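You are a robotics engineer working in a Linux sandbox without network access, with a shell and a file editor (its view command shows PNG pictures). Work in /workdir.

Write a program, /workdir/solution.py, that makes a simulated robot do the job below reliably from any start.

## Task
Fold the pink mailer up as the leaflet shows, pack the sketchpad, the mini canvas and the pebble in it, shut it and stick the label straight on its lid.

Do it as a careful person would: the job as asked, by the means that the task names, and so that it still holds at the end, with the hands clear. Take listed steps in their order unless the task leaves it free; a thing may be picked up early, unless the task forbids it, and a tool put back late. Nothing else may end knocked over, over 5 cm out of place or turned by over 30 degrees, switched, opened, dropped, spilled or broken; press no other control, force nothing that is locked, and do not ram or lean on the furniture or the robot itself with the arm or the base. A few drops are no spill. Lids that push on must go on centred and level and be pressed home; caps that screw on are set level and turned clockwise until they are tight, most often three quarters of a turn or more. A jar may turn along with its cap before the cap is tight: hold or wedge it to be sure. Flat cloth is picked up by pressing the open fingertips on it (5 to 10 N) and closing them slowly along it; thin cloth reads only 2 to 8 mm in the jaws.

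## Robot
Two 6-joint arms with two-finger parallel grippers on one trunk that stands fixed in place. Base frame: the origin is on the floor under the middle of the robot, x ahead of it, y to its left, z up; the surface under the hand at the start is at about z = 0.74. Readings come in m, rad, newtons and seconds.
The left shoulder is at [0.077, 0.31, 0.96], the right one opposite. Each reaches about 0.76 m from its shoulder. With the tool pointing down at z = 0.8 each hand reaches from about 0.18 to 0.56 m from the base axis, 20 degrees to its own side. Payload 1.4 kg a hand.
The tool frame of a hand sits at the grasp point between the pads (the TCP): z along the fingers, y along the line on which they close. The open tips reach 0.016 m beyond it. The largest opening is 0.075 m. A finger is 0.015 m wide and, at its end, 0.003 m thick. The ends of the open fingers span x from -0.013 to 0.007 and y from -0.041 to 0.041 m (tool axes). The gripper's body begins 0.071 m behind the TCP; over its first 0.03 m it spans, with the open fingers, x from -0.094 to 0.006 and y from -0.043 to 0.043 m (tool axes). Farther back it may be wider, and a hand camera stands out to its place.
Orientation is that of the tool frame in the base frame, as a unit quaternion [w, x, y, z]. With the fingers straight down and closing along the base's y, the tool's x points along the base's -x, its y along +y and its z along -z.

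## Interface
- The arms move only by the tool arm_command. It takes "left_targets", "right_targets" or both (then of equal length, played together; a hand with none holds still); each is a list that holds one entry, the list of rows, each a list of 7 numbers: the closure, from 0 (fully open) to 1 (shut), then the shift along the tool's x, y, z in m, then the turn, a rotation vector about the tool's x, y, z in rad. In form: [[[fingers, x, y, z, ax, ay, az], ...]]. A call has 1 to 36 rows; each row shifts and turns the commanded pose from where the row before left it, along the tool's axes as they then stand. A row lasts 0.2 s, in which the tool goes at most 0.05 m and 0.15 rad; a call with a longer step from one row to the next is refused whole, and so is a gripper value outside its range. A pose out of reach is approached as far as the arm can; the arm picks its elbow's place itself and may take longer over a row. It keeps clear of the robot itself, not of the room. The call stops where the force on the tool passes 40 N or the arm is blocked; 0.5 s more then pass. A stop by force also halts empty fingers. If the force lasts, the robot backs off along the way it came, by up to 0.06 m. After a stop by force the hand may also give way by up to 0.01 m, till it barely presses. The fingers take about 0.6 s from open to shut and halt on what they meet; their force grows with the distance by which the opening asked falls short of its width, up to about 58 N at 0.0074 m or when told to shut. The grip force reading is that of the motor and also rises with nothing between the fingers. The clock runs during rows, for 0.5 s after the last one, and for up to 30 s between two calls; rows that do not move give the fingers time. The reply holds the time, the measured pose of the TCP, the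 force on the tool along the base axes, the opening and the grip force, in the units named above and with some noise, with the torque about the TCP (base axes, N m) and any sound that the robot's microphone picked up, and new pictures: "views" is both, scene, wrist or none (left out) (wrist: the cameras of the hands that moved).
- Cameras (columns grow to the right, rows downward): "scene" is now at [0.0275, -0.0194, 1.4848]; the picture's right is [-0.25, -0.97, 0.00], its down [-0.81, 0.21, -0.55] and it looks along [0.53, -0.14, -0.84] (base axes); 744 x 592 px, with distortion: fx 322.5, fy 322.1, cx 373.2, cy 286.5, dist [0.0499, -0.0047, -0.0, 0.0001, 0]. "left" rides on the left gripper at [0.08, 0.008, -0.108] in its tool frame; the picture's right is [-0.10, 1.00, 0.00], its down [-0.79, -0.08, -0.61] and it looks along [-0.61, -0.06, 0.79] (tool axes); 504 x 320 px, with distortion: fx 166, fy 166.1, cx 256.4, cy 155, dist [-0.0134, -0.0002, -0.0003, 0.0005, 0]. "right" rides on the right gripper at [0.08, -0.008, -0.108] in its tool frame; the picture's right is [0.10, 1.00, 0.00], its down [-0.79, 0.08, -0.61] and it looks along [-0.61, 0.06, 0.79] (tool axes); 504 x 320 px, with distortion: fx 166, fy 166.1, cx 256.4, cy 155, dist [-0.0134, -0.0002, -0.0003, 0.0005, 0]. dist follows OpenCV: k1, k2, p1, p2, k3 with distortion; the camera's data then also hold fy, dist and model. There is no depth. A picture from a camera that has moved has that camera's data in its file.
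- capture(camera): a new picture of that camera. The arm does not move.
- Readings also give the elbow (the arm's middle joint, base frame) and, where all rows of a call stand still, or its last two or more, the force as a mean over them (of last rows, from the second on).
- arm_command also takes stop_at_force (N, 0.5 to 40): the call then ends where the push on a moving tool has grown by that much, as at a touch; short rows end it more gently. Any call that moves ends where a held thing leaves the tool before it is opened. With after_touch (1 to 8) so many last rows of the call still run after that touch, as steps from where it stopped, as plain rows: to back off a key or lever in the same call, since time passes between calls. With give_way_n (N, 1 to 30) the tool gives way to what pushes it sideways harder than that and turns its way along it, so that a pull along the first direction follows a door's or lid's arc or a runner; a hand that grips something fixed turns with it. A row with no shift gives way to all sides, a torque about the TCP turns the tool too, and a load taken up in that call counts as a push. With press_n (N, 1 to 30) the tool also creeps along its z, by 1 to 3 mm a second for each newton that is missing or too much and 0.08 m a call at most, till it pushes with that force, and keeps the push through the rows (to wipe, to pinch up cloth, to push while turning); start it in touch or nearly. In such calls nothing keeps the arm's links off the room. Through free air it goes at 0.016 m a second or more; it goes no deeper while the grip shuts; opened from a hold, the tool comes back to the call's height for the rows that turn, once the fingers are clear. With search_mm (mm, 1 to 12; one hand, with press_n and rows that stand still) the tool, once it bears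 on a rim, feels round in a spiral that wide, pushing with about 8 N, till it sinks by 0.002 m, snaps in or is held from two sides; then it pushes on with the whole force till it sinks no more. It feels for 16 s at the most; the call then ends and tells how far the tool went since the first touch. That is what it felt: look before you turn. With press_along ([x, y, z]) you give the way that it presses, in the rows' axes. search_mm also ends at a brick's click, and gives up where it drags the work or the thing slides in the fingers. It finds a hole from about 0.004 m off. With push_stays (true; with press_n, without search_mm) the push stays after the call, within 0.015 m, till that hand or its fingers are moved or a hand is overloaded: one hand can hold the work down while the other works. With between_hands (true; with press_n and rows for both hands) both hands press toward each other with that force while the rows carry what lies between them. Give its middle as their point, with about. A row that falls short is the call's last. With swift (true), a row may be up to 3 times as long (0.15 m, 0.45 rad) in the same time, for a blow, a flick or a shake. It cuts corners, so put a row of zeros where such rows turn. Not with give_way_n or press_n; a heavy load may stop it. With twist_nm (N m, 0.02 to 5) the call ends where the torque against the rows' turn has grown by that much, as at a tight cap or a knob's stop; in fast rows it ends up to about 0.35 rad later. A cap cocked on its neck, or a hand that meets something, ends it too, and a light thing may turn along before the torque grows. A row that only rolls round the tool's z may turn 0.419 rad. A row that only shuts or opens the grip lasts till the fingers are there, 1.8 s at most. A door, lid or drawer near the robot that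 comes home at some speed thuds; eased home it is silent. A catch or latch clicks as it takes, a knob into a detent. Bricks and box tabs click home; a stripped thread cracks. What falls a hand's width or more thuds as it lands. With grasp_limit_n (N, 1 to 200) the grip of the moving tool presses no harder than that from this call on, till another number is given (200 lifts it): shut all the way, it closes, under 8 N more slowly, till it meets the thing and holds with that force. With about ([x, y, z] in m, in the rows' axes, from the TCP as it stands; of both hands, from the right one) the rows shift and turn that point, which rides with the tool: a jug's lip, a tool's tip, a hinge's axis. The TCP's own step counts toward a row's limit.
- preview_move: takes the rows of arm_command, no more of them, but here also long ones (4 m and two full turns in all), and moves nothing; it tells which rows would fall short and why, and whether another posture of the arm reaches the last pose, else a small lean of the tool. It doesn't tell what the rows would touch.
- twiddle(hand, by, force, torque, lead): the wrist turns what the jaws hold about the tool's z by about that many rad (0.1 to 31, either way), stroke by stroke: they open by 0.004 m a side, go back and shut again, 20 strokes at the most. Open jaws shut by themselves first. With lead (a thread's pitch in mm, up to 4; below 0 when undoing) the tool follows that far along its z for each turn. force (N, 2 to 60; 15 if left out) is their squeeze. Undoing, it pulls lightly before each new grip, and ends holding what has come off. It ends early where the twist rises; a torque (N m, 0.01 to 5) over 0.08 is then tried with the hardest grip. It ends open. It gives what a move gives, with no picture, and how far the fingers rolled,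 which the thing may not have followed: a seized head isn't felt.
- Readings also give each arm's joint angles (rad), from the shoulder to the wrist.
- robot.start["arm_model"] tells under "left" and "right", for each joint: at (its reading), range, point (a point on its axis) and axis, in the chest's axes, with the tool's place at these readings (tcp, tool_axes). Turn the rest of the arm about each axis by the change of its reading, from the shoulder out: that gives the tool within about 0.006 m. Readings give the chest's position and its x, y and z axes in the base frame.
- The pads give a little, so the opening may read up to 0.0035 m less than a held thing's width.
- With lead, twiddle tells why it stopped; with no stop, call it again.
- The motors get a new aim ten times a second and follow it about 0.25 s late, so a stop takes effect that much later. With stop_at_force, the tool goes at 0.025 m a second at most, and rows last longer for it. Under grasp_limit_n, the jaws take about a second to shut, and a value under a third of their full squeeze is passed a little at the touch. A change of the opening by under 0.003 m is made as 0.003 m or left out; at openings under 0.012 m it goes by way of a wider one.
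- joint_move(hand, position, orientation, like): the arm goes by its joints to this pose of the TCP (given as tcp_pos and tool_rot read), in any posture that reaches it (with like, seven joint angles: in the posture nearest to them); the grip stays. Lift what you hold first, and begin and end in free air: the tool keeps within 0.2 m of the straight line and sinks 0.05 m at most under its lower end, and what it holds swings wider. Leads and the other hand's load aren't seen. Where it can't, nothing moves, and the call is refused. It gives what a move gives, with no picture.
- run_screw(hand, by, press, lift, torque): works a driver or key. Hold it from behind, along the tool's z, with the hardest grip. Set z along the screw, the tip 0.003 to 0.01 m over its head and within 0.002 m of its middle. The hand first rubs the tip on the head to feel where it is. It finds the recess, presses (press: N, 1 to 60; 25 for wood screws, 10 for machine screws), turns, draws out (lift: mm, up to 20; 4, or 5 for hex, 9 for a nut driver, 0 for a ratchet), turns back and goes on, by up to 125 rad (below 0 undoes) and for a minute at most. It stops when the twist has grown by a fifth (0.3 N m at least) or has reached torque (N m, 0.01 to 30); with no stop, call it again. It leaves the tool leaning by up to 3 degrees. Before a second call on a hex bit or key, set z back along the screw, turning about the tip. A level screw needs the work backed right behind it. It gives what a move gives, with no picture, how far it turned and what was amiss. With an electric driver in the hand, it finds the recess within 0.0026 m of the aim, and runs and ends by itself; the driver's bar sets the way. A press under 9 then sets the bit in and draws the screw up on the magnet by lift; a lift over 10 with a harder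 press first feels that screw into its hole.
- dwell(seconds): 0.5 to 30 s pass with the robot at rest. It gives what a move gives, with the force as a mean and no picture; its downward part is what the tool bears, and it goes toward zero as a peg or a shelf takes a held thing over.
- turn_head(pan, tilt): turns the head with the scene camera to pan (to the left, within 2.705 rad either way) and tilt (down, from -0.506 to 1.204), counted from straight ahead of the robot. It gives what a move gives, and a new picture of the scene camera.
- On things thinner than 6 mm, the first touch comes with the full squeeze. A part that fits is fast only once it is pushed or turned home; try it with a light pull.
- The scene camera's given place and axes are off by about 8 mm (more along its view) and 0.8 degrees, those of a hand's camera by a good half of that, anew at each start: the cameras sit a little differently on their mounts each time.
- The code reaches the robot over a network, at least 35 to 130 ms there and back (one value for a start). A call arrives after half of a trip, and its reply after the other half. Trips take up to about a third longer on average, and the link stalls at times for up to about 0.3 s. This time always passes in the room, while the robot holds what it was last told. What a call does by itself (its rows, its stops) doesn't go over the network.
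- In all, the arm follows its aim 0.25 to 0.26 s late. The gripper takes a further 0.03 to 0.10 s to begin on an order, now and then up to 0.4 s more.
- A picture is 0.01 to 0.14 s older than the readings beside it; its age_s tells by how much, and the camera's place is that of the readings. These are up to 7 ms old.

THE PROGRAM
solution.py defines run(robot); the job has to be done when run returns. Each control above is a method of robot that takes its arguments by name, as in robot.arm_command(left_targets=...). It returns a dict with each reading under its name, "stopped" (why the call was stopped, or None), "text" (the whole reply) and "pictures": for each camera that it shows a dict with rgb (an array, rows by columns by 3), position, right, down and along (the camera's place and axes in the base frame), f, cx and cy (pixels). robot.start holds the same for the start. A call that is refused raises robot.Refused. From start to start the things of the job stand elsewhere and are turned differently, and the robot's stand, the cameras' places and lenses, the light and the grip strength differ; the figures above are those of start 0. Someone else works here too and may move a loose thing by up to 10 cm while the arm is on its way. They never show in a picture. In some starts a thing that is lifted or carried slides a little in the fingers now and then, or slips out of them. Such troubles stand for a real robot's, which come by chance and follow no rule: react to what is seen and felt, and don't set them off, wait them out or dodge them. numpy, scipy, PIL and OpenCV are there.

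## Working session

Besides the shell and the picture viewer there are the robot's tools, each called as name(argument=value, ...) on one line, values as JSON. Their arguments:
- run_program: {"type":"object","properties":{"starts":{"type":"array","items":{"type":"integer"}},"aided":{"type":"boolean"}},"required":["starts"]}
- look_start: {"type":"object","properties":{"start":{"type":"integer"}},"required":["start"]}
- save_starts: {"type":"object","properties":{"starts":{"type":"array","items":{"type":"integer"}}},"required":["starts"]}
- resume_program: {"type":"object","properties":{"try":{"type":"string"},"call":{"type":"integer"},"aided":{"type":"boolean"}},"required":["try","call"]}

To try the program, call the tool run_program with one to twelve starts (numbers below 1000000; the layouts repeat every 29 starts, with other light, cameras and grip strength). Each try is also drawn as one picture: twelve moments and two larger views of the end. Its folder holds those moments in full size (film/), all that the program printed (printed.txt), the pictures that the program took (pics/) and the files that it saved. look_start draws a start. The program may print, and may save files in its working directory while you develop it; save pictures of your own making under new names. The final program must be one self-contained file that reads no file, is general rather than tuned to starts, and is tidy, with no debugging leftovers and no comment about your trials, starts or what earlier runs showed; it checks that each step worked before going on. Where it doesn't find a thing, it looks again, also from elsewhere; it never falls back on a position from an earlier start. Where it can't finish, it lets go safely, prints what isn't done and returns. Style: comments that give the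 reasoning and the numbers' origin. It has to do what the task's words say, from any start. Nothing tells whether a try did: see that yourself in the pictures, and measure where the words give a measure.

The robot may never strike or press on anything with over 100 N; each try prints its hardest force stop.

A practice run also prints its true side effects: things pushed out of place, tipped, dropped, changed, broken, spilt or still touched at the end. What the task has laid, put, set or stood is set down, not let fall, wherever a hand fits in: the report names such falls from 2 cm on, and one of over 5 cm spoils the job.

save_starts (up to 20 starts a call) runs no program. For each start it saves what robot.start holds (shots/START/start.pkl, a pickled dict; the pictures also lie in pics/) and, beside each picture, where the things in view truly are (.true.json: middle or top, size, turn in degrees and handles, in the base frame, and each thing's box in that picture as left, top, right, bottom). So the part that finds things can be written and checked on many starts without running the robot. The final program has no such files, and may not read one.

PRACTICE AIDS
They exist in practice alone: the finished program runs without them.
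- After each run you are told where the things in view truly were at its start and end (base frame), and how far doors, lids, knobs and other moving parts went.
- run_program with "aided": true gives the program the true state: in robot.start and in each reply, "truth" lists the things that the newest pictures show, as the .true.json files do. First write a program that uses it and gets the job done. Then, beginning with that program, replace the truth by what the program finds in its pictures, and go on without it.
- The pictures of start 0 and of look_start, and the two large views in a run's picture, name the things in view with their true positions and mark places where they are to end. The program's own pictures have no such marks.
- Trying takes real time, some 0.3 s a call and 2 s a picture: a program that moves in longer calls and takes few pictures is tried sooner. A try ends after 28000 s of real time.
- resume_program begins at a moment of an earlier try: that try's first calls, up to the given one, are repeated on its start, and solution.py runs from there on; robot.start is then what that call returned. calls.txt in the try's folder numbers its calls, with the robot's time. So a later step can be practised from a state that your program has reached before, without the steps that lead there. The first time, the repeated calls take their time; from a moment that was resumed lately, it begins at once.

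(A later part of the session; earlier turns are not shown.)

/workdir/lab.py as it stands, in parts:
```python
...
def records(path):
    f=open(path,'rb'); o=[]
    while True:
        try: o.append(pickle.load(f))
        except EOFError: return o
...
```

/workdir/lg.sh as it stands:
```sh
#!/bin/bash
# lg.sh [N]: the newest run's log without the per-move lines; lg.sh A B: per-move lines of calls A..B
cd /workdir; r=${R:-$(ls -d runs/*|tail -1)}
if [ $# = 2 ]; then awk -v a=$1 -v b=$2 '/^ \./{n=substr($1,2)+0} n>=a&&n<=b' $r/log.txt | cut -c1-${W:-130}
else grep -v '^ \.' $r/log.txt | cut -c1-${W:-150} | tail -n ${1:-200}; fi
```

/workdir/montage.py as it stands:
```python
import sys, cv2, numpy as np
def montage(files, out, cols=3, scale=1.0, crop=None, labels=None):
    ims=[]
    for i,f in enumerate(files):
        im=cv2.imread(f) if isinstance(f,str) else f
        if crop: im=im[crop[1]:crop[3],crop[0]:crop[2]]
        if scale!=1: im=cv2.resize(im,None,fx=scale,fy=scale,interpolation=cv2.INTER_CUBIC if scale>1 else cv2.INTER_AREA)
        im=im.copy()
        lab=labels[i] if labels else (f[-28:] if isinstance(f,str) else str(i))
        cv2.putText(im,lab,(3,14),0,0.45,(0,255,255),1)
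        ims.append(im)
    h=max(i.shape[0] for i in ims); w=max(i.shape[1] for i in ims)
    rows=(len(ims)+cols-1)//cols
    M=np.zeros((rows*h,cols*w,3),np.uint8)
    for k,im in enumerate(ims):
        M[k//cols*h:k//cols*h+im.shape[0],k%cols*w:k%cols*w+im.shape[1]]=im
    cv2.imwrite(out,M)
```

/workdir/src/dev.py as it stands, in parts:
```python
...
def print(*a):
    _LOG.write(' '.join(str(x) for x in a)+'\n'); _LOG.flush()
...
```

```bash
cd /workdir && R=runs/067_start7 W=210 ./lg.sh 154 159 | grep '^ \.'; R=runs/067_start16 W=210 ./lg.sh 190 194 | grep '^ \.'; for i in 4 16; do grep -n 'force\|blocked' runs/067_start$i/log.txt | head -3 | cut -c1-220; done;  R=runs/067_start4 W=125 ./lg.sh 999 | awk '/== locking the left/{n++} n==1' | grep '^>' | head -5; python3 -c "
from montage import *
montage(['runs/067_start13/look194.jpg','runs/067_start13/look188.jpg'],'m1.png',2,.85)"
```

```text
 .154 r [91 70 53] e [1 1 2] [-1 0 -0] F [1 -1 1] g2.1/56 
 .155 r [91 20 35] e [0 -0 1] [-1 -0 1] F [-0 3 8] g2.1/56 
 .157 l [-15 -24 58] e [0 0 0] [0 0 0] F [0 1 -1] g0.0/41 
 .158 l [-16 -24 58] e [0 0 0] [0 0 0] F [-0 1 -0] g19.9/0 
 .159 r [100 -18 131] e [-0 1 3] [-0 1 0] F [-1 -1 -1] g31.9/0 
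 .190 r [92 64 52] e [1 -2 -0] [-0 -0 -1] F [2 0 0] g2.3/53 stops so far: 1, the hardest at 40 N
 .191 r [91 16 29] e [0 -2 -3] [0 -0 0] F [-0 0 7] g2.3/52 stops so far: 1, the hardest at 40 N
 .193 l [-13 -25 45] e [0 0 0] [0 0 0] F [-1 -0 0] g0.0/39 stops so far: 1, the hardest at 40 N
 .194 l [-14 -25 45] e [0 0 0] [0 0 0] F [-0 0 -0] g20.1/0 stops so far: 1, the hardest at 40 N
31: .23 r [118 81 5] e [0 0 0] [0 0 0] F [-1 -0 2] g74.8/0 stops so far: 1, the hardest at 40 N stopped in row 6 (right hand): the force on the tool passed its limit at 40 N (the readings a
32:creasing the blank: stopped in row 6 (right hand): the force on the tool passed its limit at 40 N (the readings are from after the stop); the commanded pose is now the measured one
64: .50 r [-106 86 33] e [0 0 0] [0 0 0] F [1 -0 -0] g46.0/0 stops so far: 2, the hardest at 40 N stopped in row 13 (right hand): the arm was blocked (hand on something outside); the commande
79: .67 r [-100 85 3] e [0 0 0] [0 0 0] F [-1 0 -0] g20.5/0 stops so far: 1, the hardest at 40 N stopped in row 3 (right hand): the force on the tool passed its limit at 40 N (the readings a
80:creasing the blank: stopped in row 3 (right hand): the force on the tool passed its limit at 40 N (the readings are from after the stop); the commanded pose is now the measured one
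308: .253 l [-12 -24 8] e [0 0 0] [0 0 0] F [1 1 0] g0.0/36 stops so far: 2, the hardest at 40 N stopped in row 8 (left hand): the arm was blocked (hand on something outside); the commanded 
> bring_there (0.36 -0.24 -92) ease 0.06 the table's edge 
> drag R 1 1 -8 (0.405 -0.219 -92) 
> drag R 1 1 -8 (0.413 -0.24 -92.2) 
> drag R 1 1 -8 (0.417 -0.24 -92.3) 
> hold_base L -0.015 -0.025 (-12 -33) ease -0.32 out of reach SLACK
```

View /workdir/m1.png

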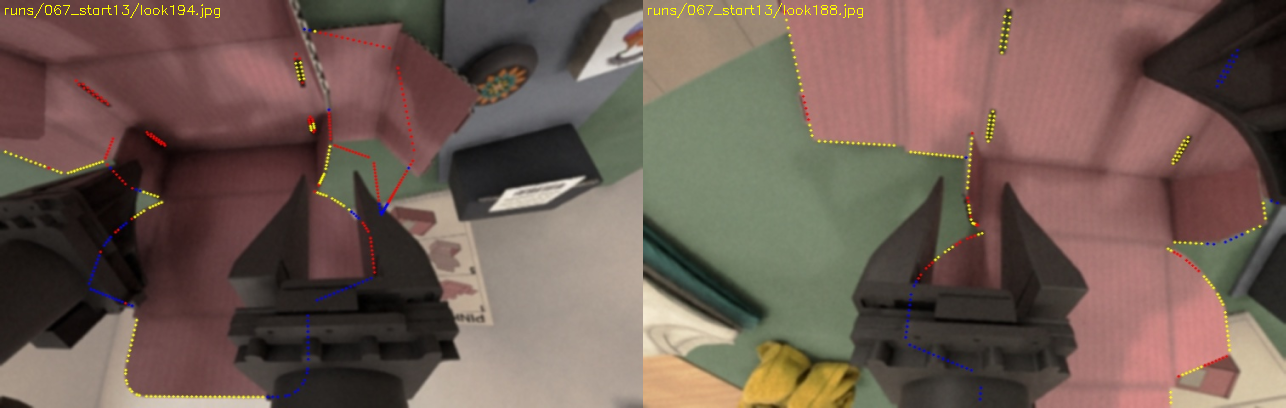

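```bash
cd /workdir && cat >> lab.py <<'E'
def history(run,name,a=0,b=9999):
    """true angle of a panel whenever it changed"""
    o=[];last=None
    for n,_,_,d in records(run+'/rec.pkl'):
        for t in d.get('truth') or []:
            if t['name']=='pink mailer '+name and a<=n<=b and (last is None or abs(t['now']-last)>1.5): last=t['now']; o.append('%d:%.0f'%(n,last))
    return ' '.join(o)
def text(run,n): return ' | '.join(l for l in [r for r in records(run+'/rec.pkl') if r[0]==n][0][3]['text'].split('\n') if not l.startswith(('t:','left_','right_','chest','head')))
E
python3 - <<'E'
from lab import *
for i in (7,13,16): print(history(f'runs/067_start{i}','left outer wall',80,200))
print(text('runs/067_start7',157)); print(text('runs/067_start16',193)); print(text('runs/067_start4',23)[:200])
E
R=runs/067_start4 ./lg.sh 19 23;  R=runs/067_start4 ./lg.sh 44 50; R=runs/067_start16 ./lg.sh 58 67
```

```text
80:0 96:41 105:6 107:20 117:22 154:24 155:0 159:14 173:15 177:9 178:14
80:0 104:43 115:38 119:40 120:14 122:26 131:28 163:29 187:23 190:0 196:13
80:0 124:43 136:41 141:13 143:28 153:31 162:24 164:28 171:29
left hand out of reach, approached as far as the arm can: row 6 (row 6: the arm would meet the other arm; short by 0.016 m and 0.0 rad) | left joints allow a turn about the tool's z of: [0.0, -1.396]
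left hand out of reach, approached as far as the arm can: row 6 (row 6: the arm would meet the other arm; short by 0.025 m and 0.0 rad) | left joints allow a turn about the tool's z of: [0.0, -1.571] | stops so far: 1, the hardest at 40 N
right joints allow a turn about the tool's z of: [1.92, -2.269] | stops so far: 1, the hardest at 40 N | stopped in row 6 (right hand): the force on the tool passed its limit at 40 N (the readings are
 .19 r [153 -1 78] e [-1 -1 0] [0 0 0] F [0 -0 -0] g75.0/0 
look20 r  214/29 dm[-7 -5 -0] d[1 0 -1] Ri=18(19)
== creasing the blank | call 20 t 46 real 53 [456 -247 -113]
> raise_ear R 1 1 -24 
 .21 r [82 82 79] e [1 -3 -3] [-0 -0 -0] F [-0 1 0] g75.0/0 
look22 r  210/32 dm[-6 -4 0] d[1 1 0] Rbe=0(0)
 .23 r [118 81 5] e [0 0 0] [0 0 0] F [-1 -0 2] g74.8/0 stops so far: 1, the hardest at 40 N stopped in row 6 (right hand): the fo
creasing the blank: stopped in row 6 (right hand): the force on the tool passed its limit at 40 N (the readings are from after the
== looking round | call 23 t 50 real 57 [457 -246 -113]
 .44 r [77 84 81] e [-1 -1 0] [0 -0 0] F [-1 -1 -0] g49.5/0 stops so far: 1, the hardest at 40 N
look45 r  211/27 dm[-7 -4 -0] d[1 -2 -0] Rbe=79(73)
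== creasing the blank | call 45 t 99 real 118 [457 -247 -113]
> raise_ear R -1 1 -24 
 .46 r [-82 84 81] e [-1 -1 -0] [0 -0 0] F [2 -2 -0] g74.6/0 stops so far: 1, the hardest at 40 N
look47 r  205/33 dm[-9 -2 -0] d[-2 2 0] Lbe=-1(0)
 .48 r [-107 81 -0] e [-3 -4 -5] [-1 2 -1] F [-1 1 18] g55.4/5 stops so far: 1, the hardest at 40 N
 .49 r [-90 81 0] e [-3 -4 -6] [-1 1 -0] F [-2 2 17] g52.8/8 stops so far: 1, the hardest at 40 N
 .50 r [-106 86 33] e [0 0 0] [0 0 0] F [1 -0 -0] g46.0/0 stops so far: 2, the hardest at 40 N stopped in row 13 (right hand): the
creasing the blank: stopped in row 13 (right hand): the arm was blocked (hand on something outside); the commanded pose is now the
== looking round | call 50 t 112 real 130 [455 -245 -113]
 .58 r [-94 85 1] e [-7 -0 -2] [0 2 -0] F [-2 0 19] g52.8/11 
 .59 r [-92 86 4] e [-5 1 -2] [-0 1 -0] F [-2 -2 14] g50.2/10 
 .60 r [-81 82 10] e [-0 -3 -1] [-1 0 0] F [-0 -1 -1] g74.9/0 
 .61 r [-83 85 1] e [-2 0 -2] [0 -0 0] F [-1 0 21] g60.0/13 
 .62 r [-83 86 0] e [1 1 -5] [1 -0 0] F [-1 -2 16] g42.2/7 
 .63 r [-81 83 8] e [-0 -2 -3] [-0 -0 -0] F [0 0 0] g74.9/0 
 .64 r [-91 83 1] e [-10 -2 -2] [-0 1 -0] F [-2 -0 22] g33.1/0 
 .65 r [-77 83 -7] e [7 -2 -13] [0 -2 1] F [-0 -2 14] g2.7/12 
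 .66 r [-80 80 8] e [1 -5 -3] [-1 -0 -0] F [1 -1 1] g74.9/0 
 .67 r [-100 85 3] e [0 0 0] [0 0 0] F [-1 0 -0] g20.5/0 stops so far: 1, the hardest at 40 N stopped in row 3 (right hand): the f
creasing the blank: stopped in row 3 (right hand): the force on the tool passed its limit at 40 N (the readings are from after the
== looking round | call 67 t 167 real 204 [366 -216 -56]
```

```bash
cd /workdir; ls; wc -l src/*.py
```

```text
__pycache__
an1.py
an2.py
an3.py
an4.py
avg.npy
cams.pkl
chart.png
coll.pkl
d.sh
dry
dry.py
dryall.sh
ed.py
exp.py
exp_030.py
exp_051.py
f10.py
f11.py
f2.py
f3.py
f4.py
f5.py
f6.py
f7.py
f8.py
f9.py
feas.py
fits.pkl
gen_prev.py
lab.py
last.py
lg.sh
log.txt
m1.png
m2.png
marks.pkl
mk.py
montage.py
pics
prev.pkl
prev_data.py
rec.pkl
runs
shots
solution.py
src
src_050
src_064
start0
t1.py
t2.py
t3.py
t4.py
t5.py
t6.py
t7.py
t8.py
topview.py
trace.pkl
vis.py
  213 src/desk.py
  109 src/dev.py
  342 src/fold.py
  166 src/kin.py
   74 src/main.py
  129 src/model.py
  421 src/motion.py
  187 src/place.py
  320 src/sight.py
 1961 total
```

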